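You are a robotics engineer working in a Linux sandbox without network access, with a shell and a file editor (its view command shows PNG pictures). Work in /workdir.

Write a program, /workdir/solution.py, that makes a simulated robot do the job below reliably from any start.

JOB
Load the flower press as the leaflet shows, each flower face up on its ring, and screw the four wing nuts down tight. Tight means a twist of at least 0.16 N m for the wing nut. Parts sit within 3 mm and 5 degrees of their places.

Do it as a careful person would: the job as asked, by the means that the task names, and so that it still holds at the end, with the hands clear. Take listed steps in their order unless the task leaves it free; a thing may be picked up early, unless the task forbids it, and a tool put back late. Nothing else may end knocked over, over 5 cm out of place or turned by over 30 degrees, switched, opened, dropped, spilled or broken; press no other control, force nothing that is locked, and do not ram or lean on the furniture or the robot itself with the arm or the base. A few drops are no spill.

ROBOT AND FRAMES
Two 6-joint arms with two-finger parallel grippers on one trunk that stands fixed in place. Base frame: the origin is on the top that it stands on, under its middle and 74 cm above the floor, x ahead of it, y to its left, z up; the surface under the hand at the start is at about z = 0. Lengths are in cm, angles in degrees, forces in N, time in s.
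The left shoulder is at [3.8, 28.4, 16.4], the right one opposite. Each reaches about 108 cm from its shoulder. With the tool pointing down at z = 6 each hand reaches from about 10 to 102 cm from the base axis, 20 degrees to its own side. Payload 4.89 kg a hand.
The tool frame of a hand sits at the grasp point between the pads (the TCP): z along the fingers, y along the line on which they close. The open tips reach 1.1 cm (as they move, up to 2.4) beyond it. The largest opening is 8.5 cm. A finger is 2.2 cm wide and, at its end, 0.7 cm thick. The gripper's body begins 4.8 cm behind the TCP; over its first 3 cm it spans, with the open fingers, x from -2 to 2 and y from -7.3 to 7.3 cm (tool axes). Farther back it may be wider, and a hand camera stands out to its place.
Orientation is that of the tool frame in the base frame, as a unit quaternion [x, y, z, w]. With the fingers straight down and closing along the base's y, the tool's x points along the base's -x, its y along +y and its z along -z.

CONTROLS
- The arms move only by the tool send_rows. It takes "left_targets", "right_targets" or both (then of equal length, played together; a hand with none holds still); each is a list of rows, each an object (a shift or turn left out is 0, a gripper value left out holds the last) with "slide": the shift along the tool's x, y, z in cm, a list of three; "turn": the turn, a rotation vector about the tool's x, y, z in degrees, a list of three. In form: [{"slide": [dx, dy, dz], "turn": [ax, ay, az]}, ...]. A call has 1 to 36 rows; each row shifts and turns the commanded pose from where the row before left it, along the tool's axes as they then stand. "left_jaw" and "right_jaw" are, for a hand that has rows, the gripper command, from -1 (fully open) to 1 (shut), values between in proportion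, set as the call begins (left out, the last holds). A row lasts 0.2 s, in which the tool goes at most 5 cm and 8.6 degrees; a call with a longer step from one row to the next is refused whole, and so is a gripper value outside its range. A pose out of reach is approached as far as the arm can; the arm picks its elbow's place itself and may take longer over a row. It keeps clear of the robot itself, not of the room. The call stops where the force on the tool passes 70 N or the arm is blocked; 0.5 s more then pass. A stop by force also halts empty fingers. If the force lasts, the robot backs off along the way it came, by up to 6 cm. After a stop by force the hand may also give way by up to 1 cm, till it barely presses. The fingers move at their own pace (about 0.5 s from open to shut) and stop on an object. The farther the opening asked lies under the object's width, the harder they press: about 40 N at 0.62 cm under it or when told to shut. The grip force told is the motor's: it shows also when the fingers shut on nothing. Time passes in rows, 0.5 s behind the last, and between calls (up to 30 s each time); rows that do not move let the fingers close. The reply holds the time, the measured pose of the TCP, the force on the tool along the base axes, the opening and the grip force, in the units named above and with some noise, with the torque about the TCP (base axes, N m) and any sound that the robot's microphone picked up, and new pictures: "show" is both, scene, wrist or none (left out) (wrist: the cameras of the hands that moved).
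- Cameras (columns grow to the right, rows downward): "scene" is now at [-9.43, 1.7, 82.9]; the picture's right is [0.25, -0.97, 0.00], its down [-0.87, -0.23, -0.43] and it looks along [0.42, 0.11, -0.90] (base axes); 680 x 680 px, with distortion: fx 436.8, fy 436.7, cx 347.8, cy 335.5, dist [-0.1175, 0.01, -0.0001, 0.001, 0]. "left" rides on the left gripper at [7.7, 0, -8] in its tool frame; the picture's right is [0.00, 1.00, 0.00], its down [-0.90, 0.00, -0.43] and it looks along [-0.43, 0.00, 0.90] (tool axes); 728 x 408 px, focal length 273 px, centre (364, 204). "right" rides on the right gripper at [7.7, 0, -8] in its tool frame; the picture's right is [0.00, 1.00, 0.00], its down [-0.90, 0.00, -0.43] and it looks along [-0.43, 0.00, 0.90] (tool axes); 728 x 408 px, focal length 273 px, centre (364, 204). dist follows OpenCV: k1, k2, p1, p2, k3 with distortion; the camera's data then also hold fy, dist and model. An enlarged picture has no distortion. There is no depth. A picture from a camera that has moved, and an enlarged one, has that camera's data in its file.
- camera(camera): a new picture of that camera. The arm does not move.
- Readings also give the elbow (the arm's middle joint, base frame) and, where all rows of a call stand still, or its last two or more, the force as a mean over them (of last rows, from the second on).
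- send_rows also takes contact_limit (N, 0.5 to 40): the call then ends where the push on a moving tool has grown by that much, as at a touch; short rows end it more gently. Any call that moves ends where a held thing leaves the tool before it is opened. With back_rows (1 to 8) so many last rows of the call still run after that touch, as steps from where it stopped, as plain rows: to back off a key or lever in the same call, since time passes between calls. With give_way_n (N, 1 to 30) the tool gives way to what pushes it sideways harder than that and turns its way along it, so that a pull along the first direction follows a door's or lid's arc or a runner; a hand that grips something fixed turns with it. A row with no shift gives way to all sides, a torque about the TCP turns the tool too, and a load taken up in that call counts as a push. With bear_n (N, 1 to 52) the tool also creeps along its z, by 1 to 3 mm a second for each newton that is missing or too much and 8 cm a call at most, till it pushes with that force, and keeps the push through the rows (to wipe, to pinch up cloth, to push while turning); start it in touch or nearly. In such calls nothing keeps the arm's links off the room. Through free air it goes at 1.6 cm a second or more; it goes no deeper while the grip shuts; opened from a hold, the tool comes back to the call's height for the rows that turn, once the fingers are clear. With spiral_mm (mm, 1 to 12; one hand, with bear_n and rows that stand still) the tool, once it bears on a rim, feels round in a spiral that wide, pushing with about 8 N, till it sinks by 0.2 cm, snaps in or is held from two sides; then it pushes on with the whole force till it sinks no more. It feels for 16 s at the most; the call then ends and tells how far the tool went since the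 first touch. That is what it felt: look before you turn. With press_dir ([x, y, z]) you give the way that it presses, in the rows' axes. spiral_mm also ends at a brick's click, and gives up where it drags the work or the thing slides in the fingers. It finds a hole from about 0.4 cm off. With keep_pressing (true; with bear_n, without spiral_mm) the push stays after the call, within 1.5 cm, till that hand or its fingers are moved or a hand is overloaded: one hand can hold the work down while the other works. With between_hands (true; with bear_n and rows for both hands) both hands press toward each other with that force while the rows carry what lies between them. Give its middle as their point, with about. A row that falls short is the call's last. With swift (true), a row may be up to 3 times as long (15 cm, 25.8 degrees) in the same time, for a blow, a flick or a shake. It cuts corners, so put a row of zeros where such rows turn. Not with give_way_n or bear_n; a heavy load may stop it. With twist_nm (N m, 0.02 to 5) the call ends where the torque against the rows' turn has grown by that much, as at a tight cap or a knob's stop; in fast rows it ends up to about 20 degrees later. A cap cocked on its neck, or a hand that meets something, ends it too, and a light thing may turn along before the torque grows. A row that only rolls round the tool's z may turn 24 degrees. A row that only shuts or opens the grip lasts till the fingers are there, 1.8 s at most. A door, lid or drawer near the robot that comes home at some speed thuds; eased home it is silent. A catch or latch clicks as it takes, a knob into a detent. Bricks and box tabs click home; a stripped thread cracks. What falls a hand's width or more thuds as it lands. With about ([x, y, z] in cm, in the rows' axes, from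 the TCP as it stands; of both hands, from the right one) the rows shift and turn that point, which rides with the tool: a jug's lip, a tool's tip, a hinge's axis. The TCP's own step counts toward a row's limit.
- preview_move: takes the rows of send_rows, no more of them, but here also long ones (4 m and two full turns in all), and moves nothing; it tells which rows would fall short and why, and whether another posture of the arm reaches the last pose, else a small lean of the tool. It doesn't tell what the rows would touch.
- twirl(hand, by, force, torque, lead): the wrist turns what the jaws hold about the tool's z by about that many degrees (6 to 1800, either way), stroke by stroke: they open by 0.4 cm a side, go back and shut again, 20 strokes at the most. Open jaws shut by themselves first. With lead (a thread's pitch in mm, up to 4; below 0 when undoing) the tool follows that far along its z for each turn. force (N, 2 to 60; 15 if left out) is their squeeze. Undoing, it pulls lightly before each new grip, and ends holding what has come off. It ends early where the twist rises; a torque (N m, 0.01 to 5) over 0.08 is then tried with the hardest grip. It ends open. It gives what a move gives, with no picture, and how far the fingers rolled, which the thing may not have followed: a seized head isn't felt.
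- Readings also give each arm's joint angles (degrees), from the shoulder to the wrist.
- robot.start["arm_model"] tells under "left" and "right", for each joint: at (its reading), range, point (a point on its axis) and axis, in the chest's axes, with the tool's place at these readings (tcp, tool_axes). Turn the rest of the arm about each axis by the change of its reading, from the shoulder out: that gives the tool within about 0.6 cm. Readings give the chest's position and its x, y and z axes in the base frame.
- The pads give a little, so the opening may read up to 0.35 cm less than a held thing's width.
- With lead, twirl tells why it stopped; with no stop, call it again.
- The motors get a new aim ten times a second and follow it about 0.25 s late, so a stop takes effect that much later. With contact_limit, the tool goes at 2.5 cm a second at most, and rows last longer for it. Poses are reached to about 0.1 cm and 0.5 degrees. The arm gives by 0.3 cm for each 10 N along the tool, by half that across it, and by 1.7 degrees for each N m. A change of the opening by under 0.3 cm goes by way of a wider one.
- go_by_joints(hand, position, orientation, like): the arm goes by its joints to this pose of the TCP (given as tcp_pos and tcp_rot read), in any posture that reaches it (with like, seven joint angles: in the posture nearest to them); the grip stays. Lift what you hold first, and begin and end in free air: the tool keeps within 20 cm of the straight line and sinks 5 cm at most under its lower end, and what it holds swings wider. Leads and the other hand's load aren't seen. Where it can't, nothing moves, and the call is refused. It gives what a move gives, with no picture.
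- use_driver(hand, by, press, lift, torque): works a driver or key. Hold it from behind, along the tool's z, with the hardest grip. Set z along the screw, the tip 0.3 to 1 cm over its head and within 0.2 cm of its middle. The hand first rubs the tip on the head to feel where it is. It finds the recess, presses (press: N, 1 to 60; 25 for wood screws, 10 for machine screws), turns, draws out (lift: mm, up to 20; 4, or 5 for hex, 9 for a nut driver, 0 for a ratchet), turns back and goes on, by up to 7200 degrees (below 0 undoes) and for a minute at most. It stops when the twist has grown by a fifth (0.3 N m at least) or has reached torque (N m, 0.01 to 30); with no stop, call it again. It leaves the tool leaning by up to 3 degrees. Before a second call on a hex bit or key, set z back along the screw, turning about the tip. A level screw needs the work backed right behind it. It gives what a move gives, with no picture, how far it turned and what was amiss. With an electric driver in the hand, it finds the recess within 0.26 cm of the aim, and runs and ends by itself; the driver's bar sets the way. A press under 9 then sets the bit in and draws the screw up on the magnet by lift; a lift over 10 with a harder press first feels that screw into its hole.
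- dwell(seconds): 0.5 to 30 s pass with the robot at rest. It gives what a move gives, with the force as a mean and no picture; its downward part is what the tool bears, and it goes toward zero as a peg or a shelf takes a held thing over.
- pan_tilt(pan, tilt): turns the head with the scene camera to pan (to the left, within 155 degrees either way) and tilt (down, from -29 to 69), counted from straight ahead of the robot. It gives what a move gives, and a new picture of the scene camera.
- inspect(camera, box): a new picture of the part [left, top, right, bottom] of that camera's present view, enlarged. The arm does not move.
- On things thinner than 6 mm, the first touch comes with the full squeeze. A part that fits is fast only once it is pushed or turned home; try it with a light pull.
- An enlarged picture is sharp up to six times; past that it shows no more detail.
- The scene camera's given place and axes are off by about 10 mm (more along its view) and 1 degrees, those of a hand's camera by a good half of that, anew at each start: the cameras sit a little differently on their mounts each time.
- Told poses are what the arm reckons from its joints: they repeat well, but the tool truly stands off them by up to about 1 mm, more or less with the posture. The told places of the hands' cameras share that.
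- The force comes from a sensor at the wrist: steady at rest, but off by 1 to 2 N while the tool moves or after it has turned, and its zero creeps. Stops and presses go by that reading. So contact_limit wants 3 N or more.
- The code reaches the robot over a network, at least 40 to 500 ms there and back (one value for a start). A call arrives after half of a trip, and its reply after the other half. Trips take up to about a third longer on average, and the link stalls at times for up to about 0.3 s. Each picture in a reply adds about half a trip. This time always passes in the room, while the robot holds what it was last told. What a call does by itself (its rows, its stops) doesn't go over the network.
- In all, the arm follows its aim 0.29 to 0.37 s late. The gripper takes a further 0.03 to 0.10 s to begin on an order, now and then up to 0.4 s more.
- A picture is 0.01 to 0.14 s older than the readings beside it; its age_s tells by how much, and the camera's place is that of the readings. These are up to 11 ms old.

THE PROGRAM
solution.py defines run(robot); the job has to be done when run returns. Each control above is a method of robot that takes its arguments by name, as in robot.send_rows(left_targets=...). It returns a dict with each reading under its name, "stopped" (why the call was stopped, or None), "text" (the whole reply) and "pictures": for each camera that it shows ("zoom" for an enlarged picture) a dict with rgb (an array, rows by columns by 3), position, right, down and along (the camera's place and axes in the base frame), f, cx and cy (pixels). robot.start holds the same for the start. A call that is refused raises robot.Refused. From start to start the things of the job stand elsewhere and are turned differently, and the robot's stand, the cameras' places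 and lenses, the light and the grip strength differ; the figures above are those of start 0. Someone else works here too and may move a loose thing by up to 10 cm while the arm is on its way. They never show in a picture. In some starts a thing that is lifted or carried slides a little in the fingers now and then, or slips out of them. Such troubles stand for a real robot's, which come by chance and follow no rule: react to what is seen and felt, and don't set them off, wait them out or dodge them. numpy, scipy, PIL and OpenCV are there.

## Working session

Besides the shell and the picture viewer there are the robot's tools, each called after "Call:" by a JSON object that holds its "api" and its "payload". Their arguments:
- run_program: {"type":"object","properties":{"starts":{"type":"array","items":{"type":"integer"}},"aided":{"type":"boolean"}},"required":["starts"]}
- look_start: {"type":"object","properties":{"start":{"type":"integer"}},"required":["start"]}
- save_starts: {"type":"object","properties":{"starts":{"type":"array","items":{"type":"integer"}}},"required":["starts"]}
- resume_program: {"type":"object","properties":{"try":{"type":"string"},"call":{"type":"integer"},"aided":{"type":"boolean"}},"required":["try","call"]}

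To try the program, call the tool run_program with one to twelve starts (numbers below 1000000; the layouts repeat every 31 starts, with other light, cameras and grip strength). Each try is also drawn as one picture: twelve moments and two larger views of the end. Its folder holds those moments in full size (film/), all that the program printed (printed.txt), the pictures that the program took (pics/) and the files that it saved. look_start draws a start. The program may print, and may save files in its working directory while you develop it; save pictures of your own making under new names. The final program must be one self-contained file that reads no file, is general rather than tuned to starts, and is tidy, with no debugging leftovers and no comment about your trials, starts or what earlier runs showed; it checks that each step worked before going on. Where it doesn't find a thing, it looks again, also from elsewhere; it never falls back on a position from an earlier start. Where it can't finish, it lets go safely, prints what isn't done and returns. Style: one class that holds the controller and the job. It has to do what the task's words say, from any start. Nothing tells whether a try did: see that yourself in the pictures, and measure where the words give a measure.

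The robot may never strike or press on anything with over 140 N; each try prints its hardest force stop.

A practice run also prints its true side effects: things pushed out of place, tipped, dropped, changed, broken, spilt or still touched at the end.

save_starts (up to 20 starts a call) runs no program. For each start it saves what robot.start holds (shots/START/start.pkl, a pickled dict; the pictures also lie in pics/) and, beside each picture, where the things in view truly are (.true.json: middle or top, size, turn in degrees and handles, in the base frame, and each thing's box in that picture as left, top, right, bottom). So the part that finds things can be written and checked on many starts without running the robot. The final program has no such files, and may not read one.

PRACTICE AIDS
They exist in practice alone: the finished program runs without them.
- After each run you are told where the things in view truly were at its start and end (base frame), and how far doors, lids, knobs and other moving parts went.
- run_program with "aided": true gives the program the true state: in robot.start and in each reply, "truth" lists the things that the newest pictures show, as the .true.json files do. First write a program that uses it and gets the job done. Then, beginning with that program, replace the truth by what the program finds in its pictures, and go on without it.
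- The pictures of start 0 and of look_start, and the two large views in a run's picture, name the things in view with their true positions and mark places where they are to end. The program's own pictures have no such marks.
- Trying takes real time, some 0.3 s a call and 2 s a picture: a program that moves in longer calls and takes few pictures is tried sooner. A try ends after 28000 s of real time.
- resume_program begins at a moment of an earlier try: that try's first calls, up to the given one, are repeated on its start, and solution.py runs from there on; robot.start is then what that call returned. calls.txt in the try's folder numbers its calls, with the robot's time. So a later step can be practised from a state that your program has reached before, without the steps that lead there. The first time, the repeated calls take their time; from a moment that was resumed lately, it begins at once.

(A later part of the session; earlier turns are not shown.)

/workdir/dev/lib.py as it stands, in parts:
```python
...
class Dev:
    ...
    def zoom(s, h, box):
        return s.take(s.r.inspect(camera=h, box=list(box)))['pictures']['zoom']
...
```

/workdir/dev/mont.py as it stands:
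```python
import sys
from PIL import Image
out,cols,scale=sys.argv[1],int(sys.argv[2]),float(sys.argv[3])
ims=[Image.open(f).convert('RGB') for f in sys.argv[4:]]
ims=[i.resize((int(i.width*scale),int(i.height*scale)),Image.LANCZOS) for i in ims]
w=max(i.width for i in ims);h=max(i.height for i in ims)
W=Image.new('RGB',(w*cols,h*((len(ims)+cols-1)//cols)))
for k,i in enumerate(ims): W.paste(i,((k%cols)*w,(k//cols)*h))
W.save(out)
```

```bash
cd /workdir; ls runs/004_start0/pics/*zoom.png | tr '\n' ' '; Z=($(ls runs/004_start0/pics/*zoom.png)); python3 dev/mont.py pics/m0.png 2 1 ${Z[0]} ${Z[4]} ${Z[10]} ${Z[11]} ${Z[12]} ${Z[13]} ${Z[14]} ${Z[15]}
```

```text
runs/004_start0/pics/005_zoom.png runs/004_start0/pics/010_zoom.png runs/004_start0/pics/015_zoom.png runs/004_start0/pics/019_zoom.png runs/004_start0/pics/027_zoom.png runs/004_start0/pics/031_zoom.png runs/004_start0/pics/036_zoom.png runs/004_start0/pics/041_zoom.png runs/004_start0/pics/045_zoom.png runs/004_start0/pics/049_zoom.png runs/004_start0/pics/054_zoom.png runs/004_start0/pics/058_zoom.png runs/004_start0/pics/063_zoom.png runs/004_start0/pics/067_zoom.png runs/004_start0/pics/072_zoom.png runs/004_start0/pics/076_zoom.png 
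```

View /workdir/pics/m0.png

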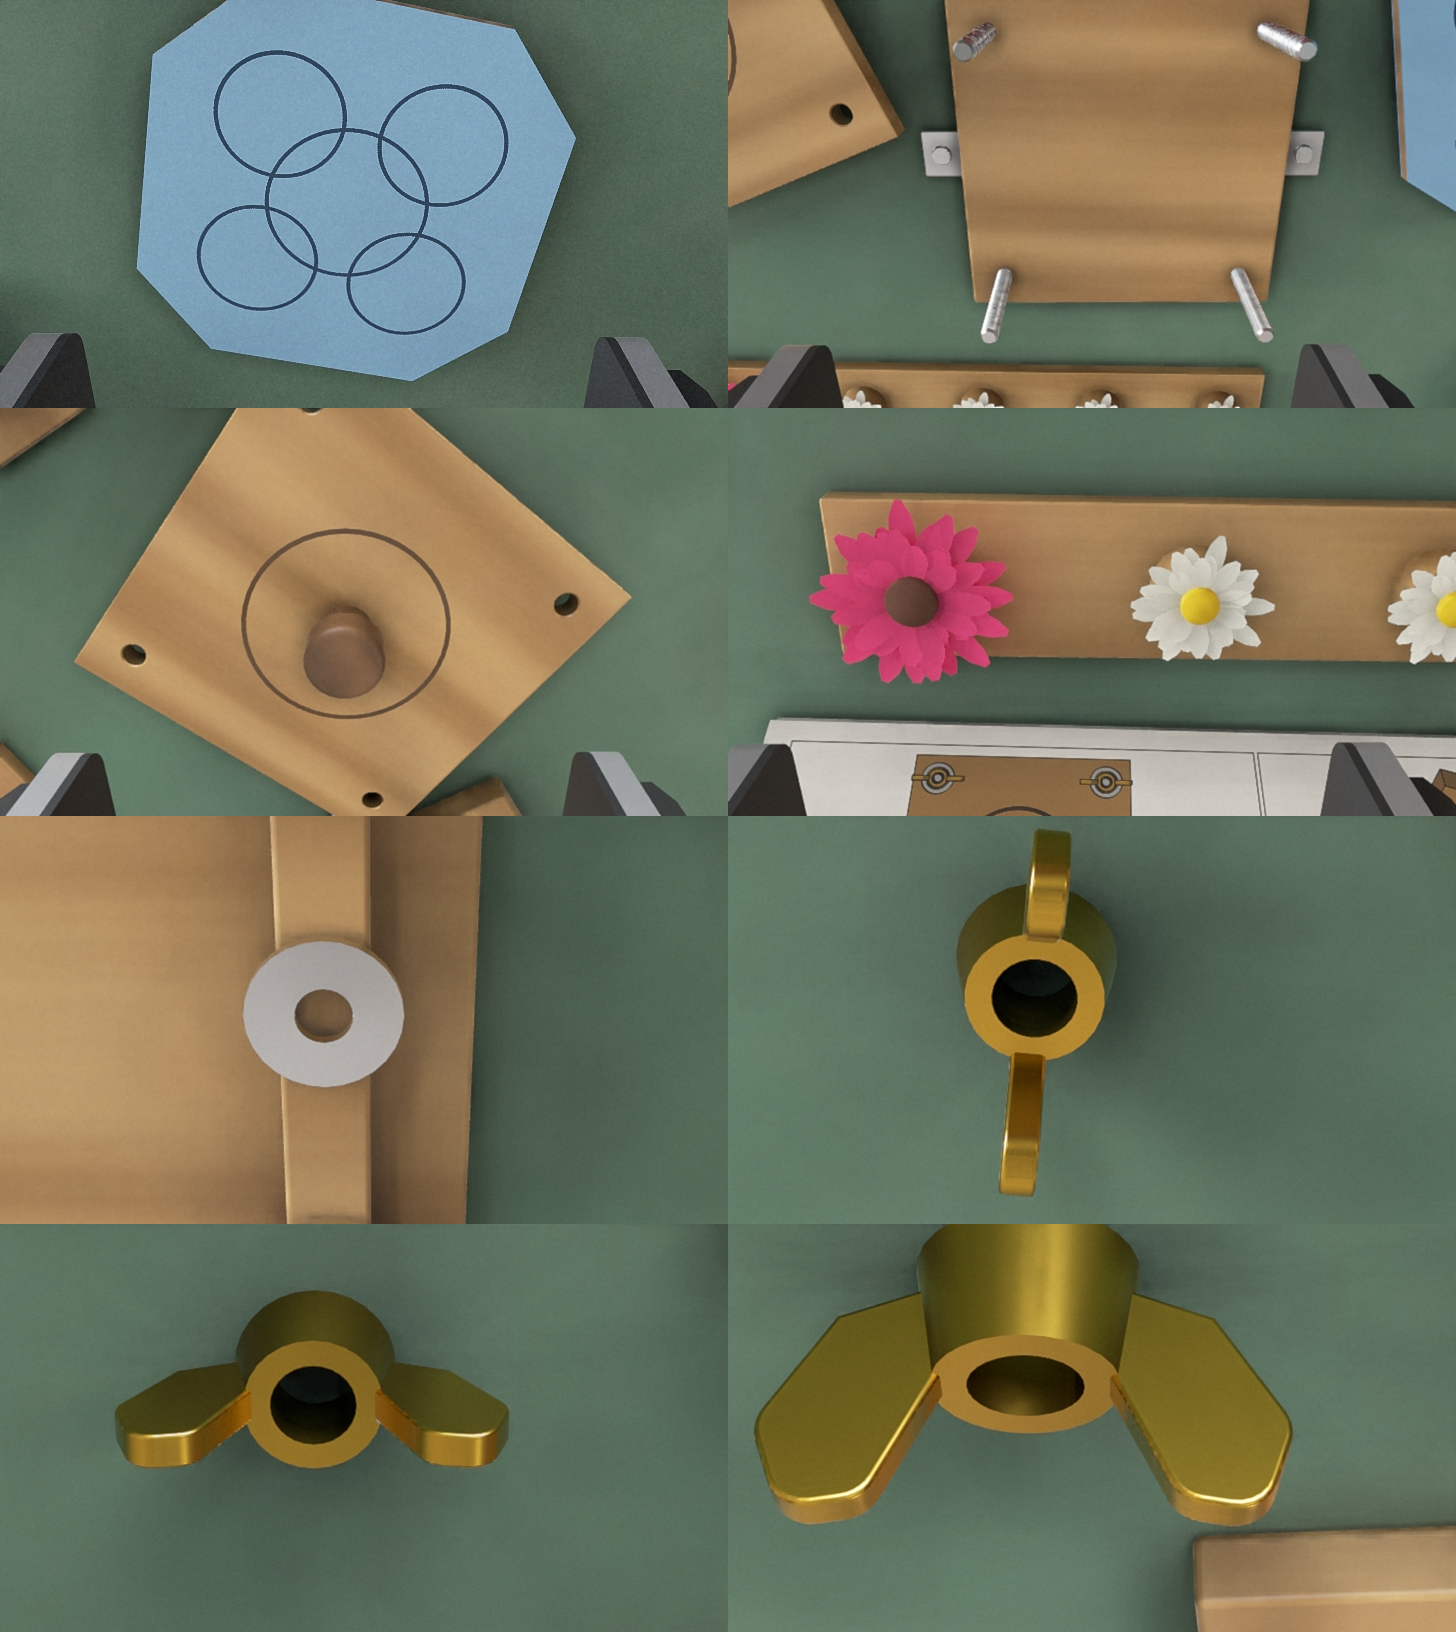

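```bash
cd /workdir; cat > dev/vis.py <<'EOF'
import json, numpy as np, cv2
from types import SimpleNamespace as NS
from scipy.spatial.transform import Rotation as Rot
from scipy.optimize import least_squares
from scipy import ndimage
from PIL import Image
def load(path):
    j=json.load(open(path[:-4]+'.json')); j['rgb']=np.array(Image.open(path).convert('RGB')); return j
def view(j,d=np.zeros(6)):
    R=np.array([j['right'],j['down'],j['along']],float).T
    u,_,vt=np.linalg.svd(R); R=u@vt
    return NS(rgb=j['rgb'],p=np.array(j['position'])+R@d[:3],R=R@Rot.from_rotvec(np.radians(d[3:])).as_matrix(),f=j['f'],c=np.array([j['cx'],j['cy']])-.5)
def proj(v,P):
    X=(np.asarray(P,float)-v.p)@v.R; return v.f*X[...,:2]/X[...,2:]+v.c
def back(v,uv,z):
    d=np.concatenate([(np.asarray(uv,float)-v.c)/v.f,np.ones(np.shape(uv)[:-1]+(1,))],-1)@v.R.T
    return v.p+d*((z-v.p[2])/d[...,2:])
def ortho(v,c,z,half,res,yaw=0):
    g=np.arange(-half,half+1e-9,res); X,Y=np.meshgrid(g,g)
    cs,sn=np.cos(np.radians(yaw)),np.sin(np.radians(yaw))
    uv=proj(v,np.stack([c[0]+cs*X-sn*Y,c[1]+sn*X+cs*Y,np.full_like(X,z)],-1)).astype(np.float32)
    return cv2.remap(v.rgb,uv[...,0],uv[...,1],cv2.INTER_LINEAR)
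def circle(c,r,n=48):
    a=np.linspace(0,2*np.pi,n,endpoint=False); N=np.stack([np.cos(a),np.sin(a),0*a],1)
    return np.array(c)+r*N,N
def probe(v,img,P,N,reach,kind):
    s=np.linspace(-reach,reach,41)
    uv=proj(v,P[:,None]+s[None,:,None]*N[:,None]).astype(np.float32)
    prof=cv2.remap(img,uv[...,0],uv[...,1],cv2.INTER_LINEAR,borderMode=cv2.BORDER_CONSTANT,borderValue=np.nan)
    if kind=='line': r=ndimage.gaussian_filter1d(prof,max(1,.05/(s[1]-s[0])),axis=1,order=2)
    else: r=kind*ndimage.gaussian_filter1d(prof,1.5,axis=1,order=1)
    ok=np.isfinite(r).all(1); r=np.nan_to_num(r); k=r[:,1:-1].argmax(1)+1; i=np.arange(len(P))
    a,b,c=r[i,k-1],r[i,k],r[i,k+1]
    off=s[k]+(s[1]-s[0])*np.clip(.5*(a-c)/np.minimum(a-2*b+c,-1e-9),-1,1)
    ok&=b>.4*np.median(b[ok]) if ok.any() else False
    return proj(v,P+off[:,None]*N),ok
def place(P,x,y,z,yaw):
    return P@Rot.from_euler('z',yaw,degrees=True).as_matrix().T+np.array([x,y,z])
EOF
cat > dev/m1.py <<'EOF'
import sys; sys.path.insert(0,'/workdir/dev')
from vis import *
import glob
D='/workdir/runs/004_start0/pics/'
Z=sorted(glob.glob(D+'*zoom.png')); C=sorted(glob.glob(D+'*left.png'))[1:]+sorted(glob.glob(D+'*right.png'))[1:]
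def padmodel(g):
    a,r,r0,h,c=g
    L=[circle([0,0,0],r0)]+[circle([sx*a,sy*a,0],r) for sx in(1,-1) for sy in (1,-1)]
    ring=(np.vstack([l[0] for l in L]),np.vstack([l[1] for l in L]))
    V=np.array([[h,-c,0],[h,c,0],[c,h,0]]);P=[];N=[]
    for k in range(4):
        for i in range(2):
            t=np.linspace(.1,.9,10)[:,None];e=V[i+1]-V[i];n=np.array([e[1],-e[0],0])/np.linalg.norm(e)
            P.append(place(V[i]+t*e,0,0,0,90*k));N.append(place(np.tile(n,(10,1)),0,0,0,90*k))
    return ring,(np.vstack(P),np.vstack(N))
def fit(files,x0,freeg):
    J=[load(f) for f in files]
    # init each view separately
    x=x0.copy(); obs=[]
    for j in J:
        v=view(j); rgb=j['rgb'].astype(np.float32); gray=rgb.mean(2); blue=np.log((rgb[...,2]+5)/(rgb[...,0]+5))+np.log(rgb[...,2]+5)
        o=ortho(v,x[6:8],3.2,11,.05).astype(float); m=ndimage.binary_fill_holes((o[...,2]>o[...,1]*1.08)&(o[...,2]>120)); yy,xx=np.nonzero(m)
        q=np.array([x[6]-11+xx.mean()*.05,x[7]-11+yy.mean()*.05,3.2,x[9],0,0]); g=x[10:].copy()
        for reach in(.8,.5,.3,.2):
            ob=[]
            for (P,N),img,kind in zip(padmodel(g),(gray,blue),('line',-1)):
                ob.append(probe(v,img,place(P,*q[:4]),place(N,0,0,0,q[3]),reach,kind))
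            def res(y,ob=ob,v=v):
                out=[]
                for (P,N),(uv,ok) in zip(padmodel(y[3:]),ob):
                    B=back(v,uv,3.2); out.append((((B-place(P,y[0],y[1],3.2,y[2]))*place(N,0,0,0,y[2])).sum(1))[ok])
                return np.concatenate(out)
            y=least_squares(res,np.r_[q[0],q[1],q[3],g],loss='soft_l1',f_scale=.03).x; q[[0,1,3]]=y[:3]; g=y[3:]
        obs.append(ob); print(np.round(y,3))
    def res(x):
        out=[]
        for j,ob in zip(J,obs):
            v=view(j,x[:6])
            for (P,N),(uv,ok) in zip(padmodel(x[10:]),ob):
                out.append((((back(v,uv,x[8])-place(P,*x[6:10]))*place(N,0,0,0,x[9])).sum(1))[ok])
        return np.r_[np.concatenate(out),(x[8]-3.2)*10]
    r=least_squares(res,x,loss='soft_l1',f_scale=.02); print('ALL',np.round(r.x,3),np.median(abs(r.fun))); return r.x
x0=np.r_[np.zeros(6),48.2,42.5,3.2,-101,2.9,2.3,3.0,7.4,4.4]
fit(Z[:4],x0,1); fit(C[:4],x0,1)
EOF
python3 dev/m1.py
```

```text
[  48.179   41.966 -101.413    2.86     2.203    2.899    7.298    4.147]
[  48.577   42.165 -101.421    2.855    2.2      2.894    7.295    4.129]
[  47.779   42.245 -101.422    2.859    2.202    2.897    7.299    4.134]
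[  47.844   42.673 -101.438    2.858    2.202    2.896    7.294    4.139]
ALL [   2.529    0.527    4.763    0.394   -6.178   13.375   48.161   42.44
    3.2   -116.186    2.332    1.797    2.364    5.955    3.376] 0.004486790185992396
[  48.181   41.966 -101.393    2.86     2.201    2.897    7.316    4.146]
[  48.579   42.164 -101.416    2.856    2.198    2.891    7.317    4.127]
[  47.778   42.248 -101.394    2.858    2.201    2.893    7.314    4.133]
[  47.844   42.674 -101.429    2.86     2.201    2.895    7.31     4.146]
ALL [   2.251    0.491    7.935    0.409   -6.575   14.233   48.155   42.461
    3.2   -117.116    1.971    1.517    1.995    5.043    2.856] 0.00868723722146673
```

```bash
cd /workdir; cat > dev/m2.py <<'EOF'
import sys; sys.path.insert(0,'/workdir/dev')
from vis import *
import glob
exec(open('/workdir/dev/m1.py').read().split('def fit')[0].split('import glob')[1])
def square(h,n=12,t0=.85):
    P=np.stack([np.full(n,h),np.linspace(-h*t0,h*t0,n),np.zeros(n)],1);N=np.tile([1.,0,0],(n,1))
    return np.vstack([place(P,0,0,0,90*k) for k in range(4)]),np.vstack([place(N,0,0,0,90*k) for k in range(4)])
def board(g):
    H=[circle([sx*g[0],sy*g[0],0],g[1],16) for sx in(1,-1) for sy in (1,-1)]
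    return [circle([0,0,0],g[2]),(np.vstack([l[0] for l in H]),np.vstack([l[1] for l in H]))]
def pad(g): return [padmodel([2.9,2.232,2.94,7.4,4.2])[0]]
objs={'board':(board,np.array([24.1,-7.6,3.7,-68]),('line',1)),'p1':(pad,np.array([25,32.4,3.2,-75]),('line',)),'p3':(pad,np.array([48.2,42.5,3.2,-101]),('line',))}
g=np.array([6.5,.5,4.])
pairs=[]
for f in C[4:]+Z[4:]:
    j=load(f); v=view(j)
    for n,(m,q,k) in objs.items():
        uv=proj(v,place(m(g)[0][0],*q))
        if (uv>5).all() and (uv<[723,403]).all() and np.linalg.norm(v.p-q[:3])<48 and np.dot(q[:3]-v.p,v.R[:,2])>0: pairs.append((j,n,f[-12:]))
x=np.r_[np.zeros(6),g,np.concatenate([o[1] for o in objs.values()])]
names=list(objs)
for reach in (.8,.6,.4,.3,.2,.2):
    obs=[]
    for j,n,_ in pairs:
        v=view(j,x[:6]);q=x[9+4*names.index(n):][:4];gray=j['rgb'].astype(np.float32).mean(2)
        obs.append([probe(v,gray,place(P,*q),place(N,0,0,0,q[3]),min(reach,.4) if k==1 else reach,k) for (P,N),k in zip(objs[n][0](x[6:9]),objs[n][2])])
    def res(x,split=False):
        out=[]
        for (j,n,_),ob in zip(pairs,obs):
            v=view(j,x[:6]);q=x[9+4*names.index(n):][:4]
            out.append(np.concatenate([(((back(v,uv,q[2])-place(P,*q))*place(N,0,0,0,q[3])).sum(1))[ok] for (P,N),(uv,ok) in zip(objs[n][0](x[6:9]),ob)]))
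        if split: return out
        return np.r_[np.concatenate(out),(x[15]-3.2)*3,(x[19]-3.2)*3]
    r=least_squares(res,x,loss='cauchy',f_scale=reach/8);x=r.x
print(np.round(x,3))
for p,o in zip(pairs,res(x,True)): print(p[1:],len(o),round(float(np.median(abs(o))),3),end='; ')
np.save('/tmp/dr.npy',x[:6])
ims=[]
for f,c,z,h in [(Z[4],[33,11],1.8,11),(Z[5],[33,11],1.8,11),(Z[6],[33,11],1.8,11),(Z[10],[24.1,-7.6],x[11],11)]:
    ims.append(ortho(view(load(f),x[:6]),c,z,h,.04))
Image.fromarray(np.vstack([np.hstack(ims[:2]),np.hstack(ims[2:])])).save('/workdir/pics/m0.png')
EOF
python3 dev/m2.py
```

```text
[ 5.0700e-01  6.3000e-01 -1.0060e+00 -3.2900e-01 -8.2000e-02  1.9200e-01
  6.2170e+00  4.5800e-01  4.1130e+00  2.4249e+01 -7.7680e+00  4.9660e+00
 -6.8096e+01  2.5136e+01  3.2344e+01  4.5060e+00 -7.4888e+01  4.8200e+01
  4.2500e+01  3.2000e+00 -1.0100e+02]
('board', '26_right.png') 109 0.02; ('p1', '26_right.png') 240 0.011; ('p1', '30_right.png') 161 0.069; ('board', '35_right.png') 90 0.024; ('p1', '35_right.png') 236 0.032; ('board', '40_right.png') 91 0.029; ('board', '44_right.png') 90 0.037; ('board', '48_right.png') 91 0.034; ('board', '53_right.png') 112 0.015; ('board', '75_right.png') 78 0.147; ('board', '054_zoom.png') 96 0.021; 
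```

View /workdir/pics/m0.png

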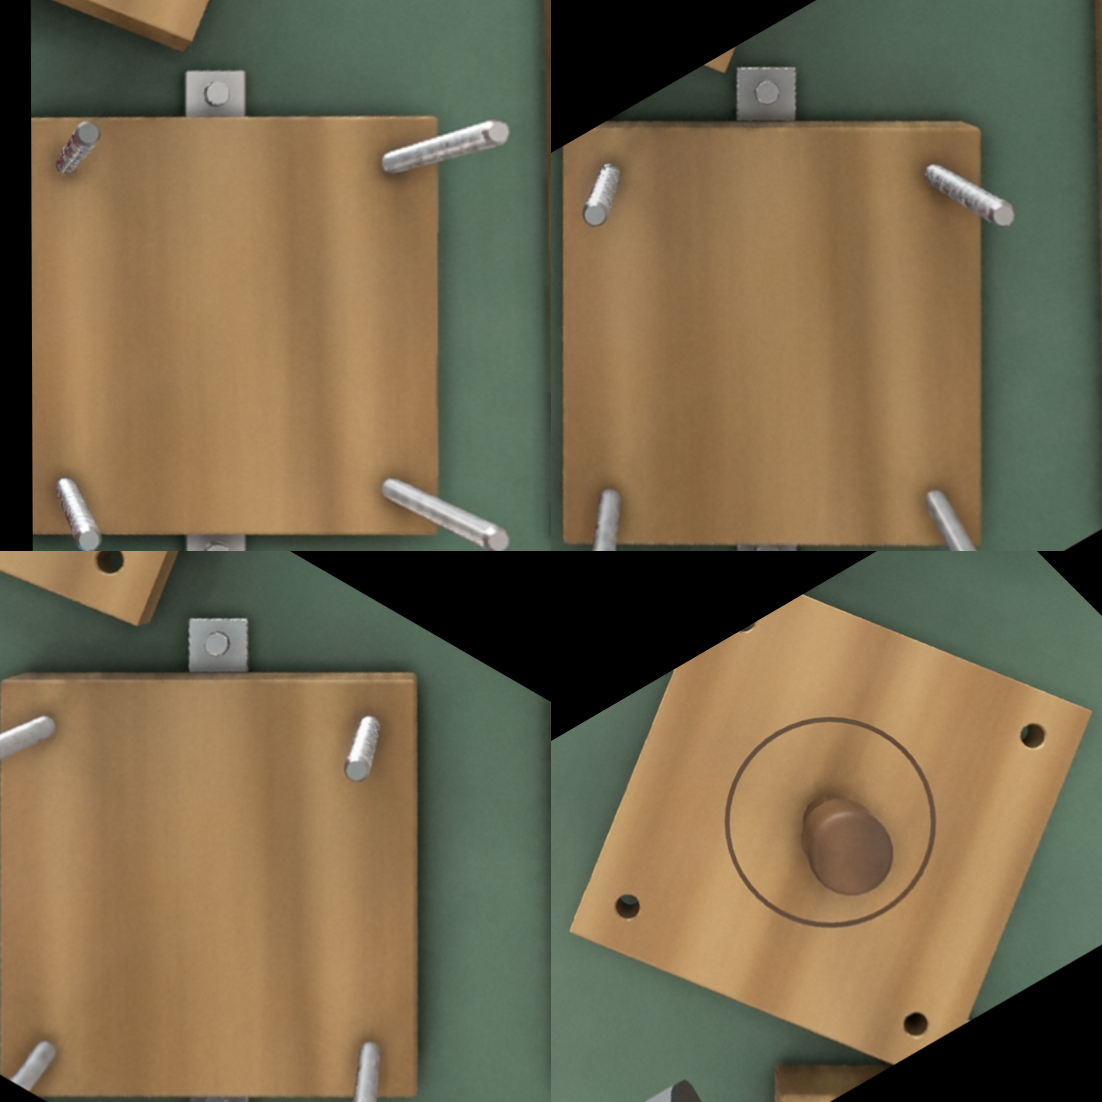

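```bash
cd /workdir; sed -i 's/    def res(x,split=False):/    def res(x,split=False):\n        x=x.copy();x[15]=3.2/; s/;x=r.x/;x=r.x;x[15]=3.2/' dev/m2.py; python3 dev/m2.py; echo; cat > dev/m3.py <<'EOF'
import sys; sys.path.insert(0,'/workdir/dev')
from vis import *
import glob
D='/workdir/runs/004_start0/pics/'
Z=sorted(glob.glob(D+'*zoom.png'))
d=np.load('/tmp/dr.npy')
V=[view(load(f),d) for f in Z]
rows=[]
for sx,sy in[(1,-1),(-1,-1)]:
  for z in (7.0,7.3,7.6):
    rows.append(np.hstack([ortho(V[i],[30.25+sx*6.2,12.7+sy*6.2],z,1,.01) for i in (4,5,6)]))
A=np.hstack([np.vstack(rows[:3]),np.vstack(rows[3:])])
for k in range(100,A.shape[0],201): A[k]=255
for k in range(100,A.shape[1],201): A[:,k]=255
B=np.hstack([ortho(V[i],[30.25+8,12.7-8],z,2,.02) for z in (1.4,1.8) for i in (4,5,6) ])
for k in range(100,B.shape[1],201): B[:,k]=255
B[100]=255
Image.fromarray(np.vstack([A,B])).save('/workdir/pics/m0.png')
EOF
python3 dev/m3.py
```

```text
[ 4.5600e-01  2.2100e-01  1.6900e-01 -1.4000e-01 -1.5000e-02 -1.5000e-01
  6.1930e+00  4.3800e-01  4.0870e+00  2.4344e+01 -7.7380e+00  3.7620e+00
 -6.7788e+01  2.5055e+01  3.2295e+01  3.2000e+00 -7.4618e+01  4.8200e+01
  4.2500e+01  3.2000e+00 -1.0100e+02]
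('board', '26_right.png') 108 0.053; ('p1', '26_right.png') 240 0.009; ('p1', '30_right.png') 153 0.066; ('board', '35_right.png') 90 0.042; ('p1', '35_right.png') 233 0.032; ('board', '40_right.png') 91 0.038; ('board', '44_right.png') 90 0.028; ('board', '48_right.png') 91 0.033; ('board', '53_right.png') 112 0.037; ('board', '75_right.png') 84 0.136; ('board', '054_zoom.png') 96 0.044; 
```

View /workdir/pics/m0.png

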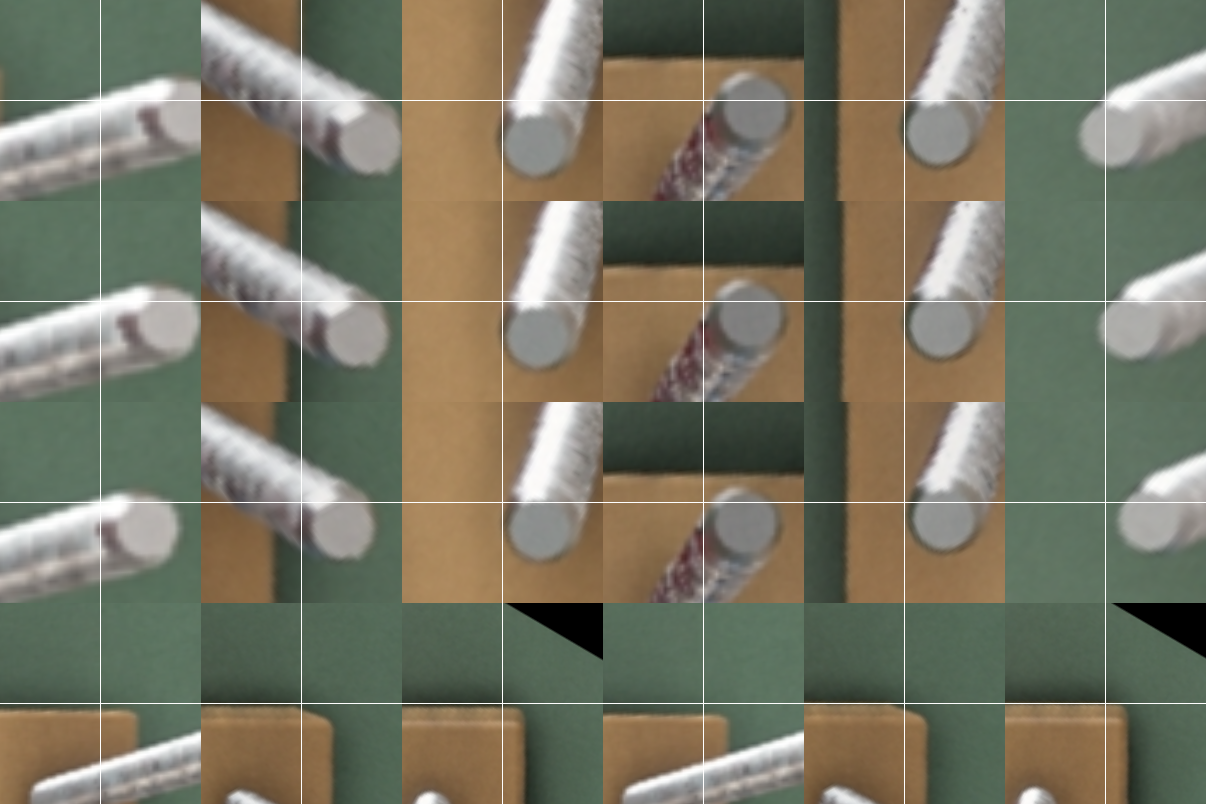

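```bash
cd /workdir
mkdir -p src; cat > src/00_head.py <<'EOF'
"""Loads the flower press: pad, daisies, pad, gerbera, pad, top board, washers, wing nuts."""
from types import SimpleNamespace

import cv2
import numpy as np
from scipy import ndimage
from scipy.optimize import least_squares
from scipy.spatial.transform import Rotation

UP = np.array([0.0, 0.0, 1.0])
CORNERS = ((1, 1), (1, -1), (-1, -1), (-1, 1))

# Sizes of the parts, in cm.
BASE_HALF, BASE_TOP = 8.0, 1.8
BOLT_OFFSET, BOLT_TOP, BOLT_TIP_RADIUS = 6.2, 7.7, 0.3
BLOCK_HALF, BLOCK_TOP = 4.5, 2.5
PAD_HALF, PAD_SIDE_HALF, PAD_THICK = 7.4, 4.2, 0.7
RING_OFFSET, RING_RADIUS, MIDDLE_RING_RADIUS = 2.9, 2.232, 2.94


class FlowerPress:
    """Controller and job. Poses are 4x4 matrices in the base frame, in cm."""

    def __init__(self, robot):
        self.robot = robot
        self.now = dict(robot.start)
        self.arms = {hand: self.read_arm(hand) for hand in ("left", "right")}
        self.obstacles = {}

EOF
cat > src/10_geom.py <<'EOF'
    # ------------------------------------------------------------ geometry

    @staticmethod
    def frame(position=(0, 0, 0), rotation=None):
        pose = np.eye(4)
        pose[:3, 3] = position
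        if rotation is not None:
            pose[:3, :3] = rotation
        return pose

    @staticmethod
    def spin(axis, degrees):
        return cv2.Rodrigues(np.asarray(axis, float) * np.radians(degrees))[0]

    @staticmethod
    def apply(pose, points):
        return np.asarray(points, float) @ pose[:3, :3].T + pose[:3, 3]

    @staticmethod
    def wrap(angle, period=360.0):
        return (angle + period / 2) % period - period / 2

    @staticmethod
    def yaw_of(pose):
        return np.degrees(np.arctan2(pose[1, 0], pose[0, 0]))

    @staticmethod
    def angle_about(axis, start, end):
        start, end = start - axis * (axis @ start), end - axis * (axis @ end)
        return np.degrees(np.arctan2(axis @ np.cross(start, end), start @ end))

    @staticmethod
    def gap(start, end):
        """Distance and angle from one pose to another."""
        turn = Rotation.from_matrix(start[:3, :3].T @ end[:3, :3]).magnitude()
        return np.linalg.norm(end[:3, 3] - start[:3, 3]), np.degrees(turn)

    def flat(self, position, yaw=0.0):
        return self.frame(position, self.spin(UP, yaw))

    def shifted(self, pose, shift):
        return self.frame(shift) @ pose

    def pointing_down(self, position, yaw=0.0, lean=0.0):
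        """Tool pose with the fingers down; the camera looks toward yaw, more so with lean."""
        return self.frame(position, self.spin(UP, yaw) @ self.spin((0, 1, 0), 180 - lean))

    def between(self, start, end, share):
        turn = Rotation.from_matrix(start[:3, :3].T @ end[:3, :3]).as_rotvec()
        return self.frame(start[:3, 3] + share * (end[:3, 3] - start[:3, 3]),
                          start[:3, :3] @ cv2.Rodrigues(turn * share)[0])

    @staticmethod
    def tip_reach(opening):
        """How far the finger tips stand beyond the TCP."""
        return 2.4 - 0.93 * (5.715 - np.sqrt(5.715 ** 2 - (opening / 2 - 0.5) ** 2))

    # ---------------------------------------------------------- kinematics

    def read_arm(self, hand):
        model = self.robot.start["arm_model"][hand]
        real = [i for i, axis in enumerate(model["axis"]) if any(axis)]
        chest = self.frame(self.now["chest position"], np.array(self.now["chest axes"]).T)
        axes = np.array(model["axis"])[real] @ chest[:3, :3].T
        axes /= np.linalg.norm(axes, axis=1, keepdims=True)
        points = self.apply(chest, np.array(model["point"])[real])
        tool_axes = Rotation.from_matrix(np.array(model["tool_axes"]).T).as_matrix()
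        tool = chest @ self.frame(model["tcp"], tool_axes)
        wrist = points[5] + axes[5] * (axes[5] @ (points[4] - points[5]))
        elbow_cap = points[2] + axes[1] * (axes[1] @ (points[1] - points[2]))
        outward = (points[4] - points[3]) / np.linalg.norm(points[4] - points[3])
        onward = (wrist - points[4]) / np.linalg.norm(wrist - points[4])
        links = [(1, points[1], elbow_cap, 6.0), (2, points[2], points[3], 4.5),
                 (3, points[3] - 4 * outward, points[4], 4.2), (4, points[4] - 4 * onward, wrist, 4.2),
                 (5, wrist - 4 * tool[:3, 2], tool[:3, 3] - 11.5 * tool[:3, 2], 4.0)]
        return SimpleNamespace(real=real, at=np.array(model["at"])[real], axes=axes, points=points, tool=tool,
                               limits=np.array(model["range"])[real], wrist=wrist, links=links)

    def joints(self, hand):
        return np.array(self.now[hand + "_joint angles"], float)[self.arms[hand].real]

    def link_moves(self, hand, joints):
        arm, move, moves = self.arms[hand], np.eye(4), []
        for axis, point, turn in zip(arm.axes, arm.points, joints - arm.at):
            rotation = self.spin(axis, turn)
            move = move @ self.frame(point - rotation @ point, rotation)
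            moves.append(move)
        return moves

    def forward(self, hand, joints):
        return self.link_moves(hand, joints)[-1] @ self.arms[hand].tool

    def inverse(self, hand, pose):
        """Joint angles for a tool pose in the elbow-up posture, or None where there are none."""
        arm = self.arms[hand]
        foot, normal = arm.points[0], arm.axes[1]
        move = pose @ np.linalg.inv(arm.tool)
        wrist = self.apply(move, arm.wrist) - foot
        offset, radius = (arm.wrist - foot) @ normal, np.hypot(*wrist[:2])
        if radius < abs(offset) + 2.5:
            return None
        pan = self.angle_about(UP, normal, wrist) + np.degrees(np.arccos(offset / radius))
        rotation = self.spin(UP, -pan) @ move[:3, :3]
        roll_axis = rotation @ arm.axes[5]
        if abs(roll_axis @ normal) > 0.96:
            return None
        pitch = self.angle_about(normal, np.cross(normal, arm.axes[5]), np.cross(normal, roll_axis))
        pitched = self.spin(normal, pitch)
        swing = self.angle_about(pitched @ arm.axes[4], pitched @ arm.axes[5], roll_axis)
        swung = pitched @ self.spin(arm.axes[4], swing)
        roll = self.angle_about(roll_axis, swung @ arm.tool[:3, 0], rotation @ arm.tool[:3, 0])
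        end = foot + self.spin(UP, -pan) @ wrist + pitched @ (arm.points[3] - arm.wrist)
        upper, fore, span = (v - normal * (v @ normal) for v in (
            arm.points[2] - arm.points[1], arm.points[3] - arm.points[2], end - arm.points[1]))
        cosine = (span @ span - upper @ upper - fore @ fore) / (2 * np.linalg.norm(upper) * np.linalg.norm(fore))
        if abs(cosine) > 0.97:
            return None
        bent = self.angle_about(normal, upper, fore)
        bend = np.sign(bent) * np.degrees(np.arccos(cosine)) - bent
        lift = self.angle_about(normal, upper + self.spin(normal, bend) @ fore, span)
        turns = np.array([pan * arm.axes[0][2], lift, bend * np.sign(arm.axes[2] @ normal),
                          (pitch - lift - bend) * np.sign(arm.axes[3] @ normal), swing, roll])
        middle = arm.limits.mean(axis=1)
        joints = middle + self.wrap(arm.at + turns - middle)
        inside = (joints > arm.limits[:, 0] + 4) & (joints < arm.limits[:, 1] - 4)
        return joints if inside.all() else None

EOF
cat > src/20_motion.py <<'EOF'
    # -------------------------------------------------------------- motion

    def call(self, control, **arguments):
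        reply = getattr(self.robot, control)(**arguments)
        self.now.update(reply)
        return reply

    def pose(self, hand):
        return self.frame(self.now[hand + "_tcp_pos"], Rotation.from_quat(self.now[hand + "_tcp_rot"]).as_matrix())

    def width(self, hand):
        return self.now[hand + "_width"]

    def rows(self, start, poses, step, swing):
        rows = []
        for end in poses:
            distance, angle = self.gap(start, end)
            count = int(max(1, np.ceil(distance / step), np.ceil(angle / swing)))
            last = start
            for i in range(1, count + 1):
                pose = self.between(start, end, i / count)
                change = np.linalg.inv(last) @ pose
                turn = Rotation.from_matrix(change[:3, :3]).as_rotvec(degrees=True)
                rows.append({"slide": change[:3, 3].tolist(), "turn": turn.tolist()})
                last = pose
            start = end
        return rows

    def move(self, hand, *poses, step=3.0, swing=8.0, opening=None, **options):
        """Takes the tool along straight lines through the poses; returns why it stopped, if it did."""
        rows = self.rows(self.pose(hand), poses, step, swing)
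        if opening is not None:
            options[hand + "_jaw"] = self.jaw_value(opening)
        for first in range(0, len(rows), 36):
            stopped = self.call("send_rows", **{hand + "_targets": rows[first:first + 36]}, **options)["stopped"]
            if stopped:
                return stopped
        return None

    @staticmethod
    def jaw_value(opening):
        return float(np.clip(1 - opening / 4.25, -1, 1))

    def set_jaws(self, hand, opening):
        self.call("send_rows", **{hand + "_targets": [{}], hand + "_jaw": self.jaw_value(opening)})
        return self.width(hand)

EOF
cat > dev/hooks.py <<'EOF'

import pickle, os
def show(s,h,tag=''):
    t=s.now
    print(tag, h, t['t'], t[h+'_tcp_pos'], t[h+'_tcp_rot'], 'F', t[h+'_wrist_force'], 'T', t[h+'_torque'], 'w', t[h+'_width'], t[h+'_finger_force'], t.get('stopped') or '')
def truth(rep,name):
    return [(t['centre'],t['yaw'],t['tilt']) for t in rep.get('truth',[]) if t['name']==name]
EOF
cat > dev/mk.sh <<'EOF'
#!/bin/bash
cat /workdir/src/[0-8]*.py /workdir/dev/hooks.py "$@" > /workdir/solution.py
EOF
cat > dev/e3.py <<'EOF'
def run(robot):
    s=FlowerPress(robot); h='right'
    for hh in ('left','right'):
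        print(s.joints(hh), s.inverse(hh,s.pose(hh)))
    s.move(h,s.pointing_down([42,-45,12],30)); show(s,h); print(s.joints(h), s.inverse(h,s.pose(h)))
    for i in range(3): s.call('send_rows',right_targets=[{}]); show(s,h,'still')
    for i in range(3): s.move(h,s.pointing_down([42,-45,12],30)); show(s,h,'corr')
    for w in (8.5,5.8,4.2,2.5,0.7):
        s.move(h,s.pointing_down([42,-45,3.2],30),opening=w); s.move(h,s.pointing_down([42,-45,s.tip_reach(w)+.4],30)); show(s,h,'pre')
        s.move(h,s.pointing_down([42,-45,0.5],30),step=.05,contact_limit=3); show(s,h,f'touch {w} {s.tip_reach(w):.2f}')
        s.call('dwell',seconds=0.5); show(s,h,'   dwell')
    print(s.now['text'])
EOF
dev/mk.sh dev/e3.py
```

```text
(no output)
```

Call:
{"api": "run_program", "payload": {"starts": [0]}}

```text
start 0: the program ran to its end; ended at 37 s after 27 calls; force stops 0; side effects: none; picture: runs/005_start0/film.png
truly, at the start (base frame, cm): blotter pad middle [25.0, 32.4, 2.9], turned -75.0 degrees; blotter pad middle [25.8, 52.3, 2.9], turned -108.0 degrees; blotter pad middle [48.2, 42.5, 2.9], turned -101.0 degrees; daisy head middle [46.7, 19.1, 2.3], turned -91.0 degrees; daisy head middle [46.5, 11.9, 2.3], turned -91.0 degrees; daisy head middle [46.4, 4.7, 2.3], turned -91.0 degrees; daisy head middle [46.2, -2.5, 2.3], turned -91.0 degrees; gerbera head middle [46.1, -10.5, 2.3], turned -91.0 degrees; press top board middle [24.1, -7.6, 4.6], turned -68.0 degrees; washer middle [25.0, -22.2, 1.9], turned -90.0 degrees; washer middle [30.0, -22.2, 1.9], turned -90.0 degrees; washer middle [35.0, -22.2, 1.9], turned -90.0 degrees; washer middle [40.0, -22.2, 1.9], turned -90.0 degrees; wing nut middle [43.5, -34.9, 1.0], turned 174.0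 degrees; wing nut middle [53.5, -26.6, 1.0], turned -13.0 degrees; wing nut middle [10.9, -22.8, 1.0], turned 160.0 degrees
truly, at the end (base frame, cm): blotter pad middle [25.0, 32.4, 2.9], turned -75.0 degrees; blotter pad middle [25.8, 52.3, 2.9], turned -108.0 degrees; blotter pad middle [48.2, 42.5, 2.9], turned -101.0 degrees; daisy head middle [46.7, 19.1, 2.3], turned -91.0 degrees; daisy head middle [46.5, 11.9, 2.3], turned -91.0 degrees; daisy head middle [46.4, 4.7, 2.3], turned -91.0 degrees; daisy head middle [46.2, -2.5, 2.3], turned -91.0 degrees; gerbera head middle [46.1, -10.5, 2.3], turned -91.0 degrees; press top board middle [24.1, -7.6, 4.6], turned -68.0 degrees; washer middle [25.0, -22.2, 1.9], turned -90.0 degrees; washer middle [30.0, -22.2, 1.9], turned -90.0 degrees; washer middle [35.0, -22.2, 1.9], turned -90.0 degrees; washer middle [40.0, -22.2, 1.9], turned -90.0 degrees; wing nut middle [43.5, -34.9, 1.0], turned 174.0 degrees; wing nut middle [53.5, -26.6, 1.0], turned -13.0 degrees; wing nut middle [10.9, -22.8, 1.0], turned 160.0 degrees
long as the tool got
   dwell right 19.4 [41.99, -45.03, 1.96] [-0.26, 0.966, -0.001, 0.0] F [0.7, 0.1, 0.5] T [-0.04, 0.1, 0.0] w 5.85 0.5 
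pre right 21.1 [42.07, -45.0, 2.65] [-0.255, 0.967, -0.001, 0.0] F [-0.1, 0.5, -0.3] T [-0.08, -0.01, 0.01] w 4.24 0.0 
touch 4.2 2.19 right 23.8 [42.04, -45.0, 2.25] [-0.255, 0.967, -0.001, 0.0] F [-0.3, 0.1, 0.7] T [0.0, -0.03, -0.02] w 4.24 0.0 stopped in row 11 (right hand): the force on the tool changed by as much as was asked; the commanded pose now lies on the row's line, as far along as the tool got
   dwell right 24.9 [42.04, -45.01, 2.25] [-0.255, 0.967, -0.001, 0.0] F [-0.2, 0.2, 0.5] T [-0.03, 0.0, -0.01] w 4.24 0.1 
pre right 27.2 [42.04, -44.97, 2.72] [-0.26, 0.966, -0.001, 0.0] F [0.1, -0.1, -0.2] T [0.04, 0.0, -0.01] w 2.52 0.1 
touch 2.5 2.35 right 29.5 [42.04, -45.0, 2.41] [-0.26, 0.966, -0.001, 0.0] F [0.1, 0.6, 0.2] T [-0.1, 0.03, 0.0] w 2.52 0.1 stopped in row 9 (right hand): the force on the tool changed by as much as was asked; the commanded pose now lies on the row's line, as far along as the tool got
   dwell right 30.5 [42.04, -45.0, 2.41] [-0.26, 0.966, -0.001, 0.0] F [0.1, 0.4, 0.4] T [-0.07, 0.04, 0.0] w 2.52 0.2 
pre right 32.9 [41.93, -45.02, 2.86] [-0.26, 0.966, -0.001, 0.0] F [0.3, 0.1, -0.2] T [-0.02, 0.05, 0.0] w 0.65 0.0 
touch 0.7 2.40 right 35.6 [41.95, -45.0, 2.45] [-0.26, 0.966, -0.001, 0.0] F [0.2, -0.1, 0.4] T [0.01, 0.0, 0.02] w 0.65 0.0 stopped in row 11 (right hand): the force on the tool changed by as much as was asked; the commanded pose now lies on the row's line, as far along as the tool got
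   dwell right 36.6 [41.95, -45.01, 2.45] [-0.26, 0.966, -0.001, 0.0] F [-0.1, -0.1, 0.7] T [-0.01, -0.01, 0.01] w 0.65 0.0 
t: 36.6
left_tcp_pos: [52.1, 20.76, 26.94]
left_tcp_rot: [0.0, 1.0, 0.0, 0.0]
left_wrist_force: [0.6, 0.0, 0.3]
left_mean force: [0.59, 0.14, 0.31]
left_torque: [0.0, 0.07, -0.01]
left_width: 8.53
left_finger_force: 0.1
left_joint angles: [9.4, 0.7, 0.0, 100.7, 101.4, 90.0, 9.4]
left_elbow: [6.4, 41.21, 58.9]
right_tcp_pos: [41.95, -45.01, 2.45]
right_tcp_rot: [-0.26, 0.966, -0.001, 0.0]
right_wrist_force: [-0.1, -0.1, 0.7]
right_mean force: [0.08, -0.07, 0.53]
right_torque: [-0.01, -0.01, 0.01]
right_width: 0.65
right_finger_force: 0.0
right_joint angles: [-26.5, 1.6, 0.0, 143.7, 145.4, 90.1, -56.6]
right_elbow: [7.42, -41.9, 58.91]
chest position: [0.0, -0.0, 16.41]
chest axes: [[1.0, 0.0, 0.0], [0.0, 1.0, 0.0], [0.0, 0.0, 1.0]]
head pan, tilt: [14.5, 64.4]
```

```bash
cd /workdir; cat $(ls -d runs/* | tail -1)/printed.txt | head -32
```

```text
[  9.4   0.7 100.7 101.4  90.    9.4] [  9.42616989   0.70763796 100.69943018 101.4079059   89.99582439
   9.42480898]
[ 2.7 -6.9 98.5 91.8 90.2  2.8] [ 2.72260738 -6.92252058 98.58350932 91.88550899 90.24522718  2.83690541]
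 right 2.7 [41.9, -44.98, 12.02] [-0.26, 0.966, 0.003, 0.001] F [-0.4, -0.5, 0.6] T [0.04, -0.03, 0.02] w 8.53 0.2 
[-26.8 -12.5 136.  123.3  89.7 -56.9] [-26.82896043 -12.56215841 136.08145991 123.38164077  89.67289004
 -56.9576415 ]
still right 3.5 [41.91, -44.96, 12.05] [-0.26, 0.966, 0.002, 0.001] F [0.2, -0.2, 0.8] T [0.01, 0.04, 0.03] w 8.53 0.1 
still right 4.4 [41.91, -44.96, 12.05] [-0.26, 0.966, 0.002, 0.001] F [-0.1, 0.0, 0.7] T [0.0, 0.0, 0.02] w 8.53 0.1 
still right 5.3 [41.91, -44.96, 12.05] [-0.26, 0.966, 0.002, 0.001] F [-0.6, -0.3, 0.4] T [0.02, -0.07, 0.02] w 8.53 0.0 
corr right 6.1 [42.04, -45.03, 11.96] [-0.26, 0.966, -0.003, 0.0] F [-0.2, -0.2, 0.6] T [0.01, -0.02, 0.03] w 8.53 0.1 
corr right 7.0 [42.06, -45.03, 12.09] [-0.255, 0.967, 0.002, 0.0] F [-0.2, -0.4, 0.3] T [0.03, -0.02, 0.01] w 8.53 0.1 
corr right 7.8 [41.92, -44.96, 11.95] [-0.26, 0.966, 0.002, 0.0] F [0.1, -0.2, 0.3] T [0.02, 0.0, 0.03] w 8.53 0.2 
pre right 9.9 [42.01, -45.02, 1.45] [-0.26, 0.966, -0.001, 0.002] F [-0.4, -0.2, 0.7] T [-0.01, -0.05, 0.03] w 8.53 0.1 
touch 8.5 1.10 right 13.1 [42.09, -45.0, 1.11] [-0.26, 0.966, -0.001, 0.002] F [-0.2, 0.0, 0.4] T [-0.02, -0.08, 0.02] w 8.53 0.1 stopped in row 13 (right hand): the force on the tool changed by as much as was asked; the commanded pose now lies on the row's line, as far along as the tool got
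   dwell right 14.1 [42.09, -45.0, 1.12] [-0.26, 0.966, -0.001, 0.002] F [0.2, 0.1, 0.0] T [-0.03, 0.0, 0.0] w 8.53 0.3 
pre right 15.8 [41.92, -45.03, 2.34] [-0.26, 0.966, -0.001, 0.0] F [-0.2, -0.1, 0.0] T [0.01, -0.03, 0.0] w 5.8 0.0 
touch 5.8 1.91 right 18.4 [41.99, -45.03, 1.96] [-0.26, 0.966, -0.001, 0.0] F [0.4, 0.4, 0.5] T [-0.07, 0.08, -0.01] w 5.85 0.0 stopped in row 10 (right hand): the force on the tool changed by as much as was asked; the commanded pose now lies on the row's line, as far along as the tool got
   dwell right 19.4 [41.99, -45.03, 1.96] [-0.26, 0.966, -0.001, 0.0] F [0.7, 0.1, 0.5] T [-0.04, 0.1, 0.0] w 5.85 0.5 
pre right 21.1 [42.07, -45.0, 2.65] [-0.255, 0.967, -0.001, 0.0] F [-0.1, 0.5, -0.3] T [-0.08, -0.01, 0.01] w 4.24 0.0 
touch 4.2 2.19 right 23.8 [42.04, -45.0, 2.25] [-0.255, 0.967, -0.001, 0.0] F [-0.3, 0.1, 0.7] T [0.0, -0.03, -0.02] w 4.24 0.0 stopped in row 11 (right hand): the force on the tool changed by as much as was asked; the commanded pose now lies on the row's line, as far along as the tool got
   dwell right 24.9 [42.04, -45.01, 2.25] [-0.255, 0.967, -0.001, 0.0] F [-0.2, 0.2, 0.5] T [-0.03, 0.0, -0.01] w 4.24 0.1 
pre right 27.2 [42.04, -44.97, 2.72] [-0.26, 0.966, -0.001, 0.0] F [0.1, -0.1, -0.2] T [0.04, 0.0, -0.01] w 2.52 0.1 
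touch 2.5 2.35 right 29.5 [42.04, -45.0, 2.41] [-0.26, 0.966, -0.001, 0.0] F [0.1, 0.6, 0.2] T [-0.1, 0.03, 0.0] w 2.52 0.1 stopped in row 9 (right hand): the force on the tool changed by as much as was asked; the commanded pose now lies on the row's line, as far along as the tool got
   dwell right 30.5 [42.04, -45.0, 2.41] [-0.26, 0.966, -0.001, 0.0] F [0.1, 0.4, 0.4] T [-0.07, 0.04, 0.0] w 2.52 0.2 
pre right 32.9 [41.93, -45.02, 2.86] [-0.26, 0.966, -0.001, 0.0] F [0.3, 0.1, -0.2] T [-0.02, 0.05, 0.0] w 0.65 0.0 
touch 0.7 2.40 right 35.6 [41.95, -45.0, 2.45] [-0.26, 0.966, -0.001, 0.0] F [0.2, -0.1, 0.4] T [0.01, 0.0, 0.02] w 0.65 0.0 stopped in row 11 (right hand): the force on the tool changed by as much as was asked; the commanded pose now lies on the row's line, as far along as the tool got
   dwell right 36.6 [41.95, -45.01, 2.45] [-0.26, 0.966, -0.001, 0.0] F [-0.1, -0.1, 0.7] T [-0.01, -0.01, 0.01] w 0.65 0.0 
t: 36.6
left_tcp_pos: [52.1, 20.76, 26.94]
left_tcp_rot: [0.0, 1.0, 0.0, 0.0]
left_wrist_force: [0.6, 0.0, 0.3]
left_mean force: [0.59, 0.14, 0.31]
```

```bash
cd /workdir; cat > dev/e4.py <<'EOF'
def run(robot):
    s=FlowerPress(robot); h='right'
    T=s.pointing_down([34,5,14],0)
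    s.move(h,T)
    def rep():
        P=s.pose(h); return f"{np.round((P[:3,3]-T[:3,3])*10,1)} {np.round(Rotation.from_matrix(P[:3,:3]@T[:3,:3].T).as_rotvec(degrees=True),1)}"
    print(rep())
    for ax in range(3):
        for d in [.03]*4+[-.03]*4+[.5,-.5,.1,-.1]:
            v=np.zeros(3); v[ax]=d; T=s.shifted(T,v)
            s.call('send_rows',right_targets=[{'slide':(T[:3,:3].T@v).tolist()}]); print('xyz'[ax],d,rep())
    for k in range(3):
        s.call('send_rows',right_targets=[{'slide':[.3,.3,-1]},{'slide':[-.3,-.3,1]}]); print('loop',rep())
    for k in range(2):
        s.call('send_rows',right_targets=[{'slide':[0,0,-1]}]+[{'slide':[0,0,.1]}]*10); print('slow',rep())
    s.call('dwell',seconds=3); print(rep())
EOF
dev/mk.sh dev/e4.py
```

```text
(no output)
```

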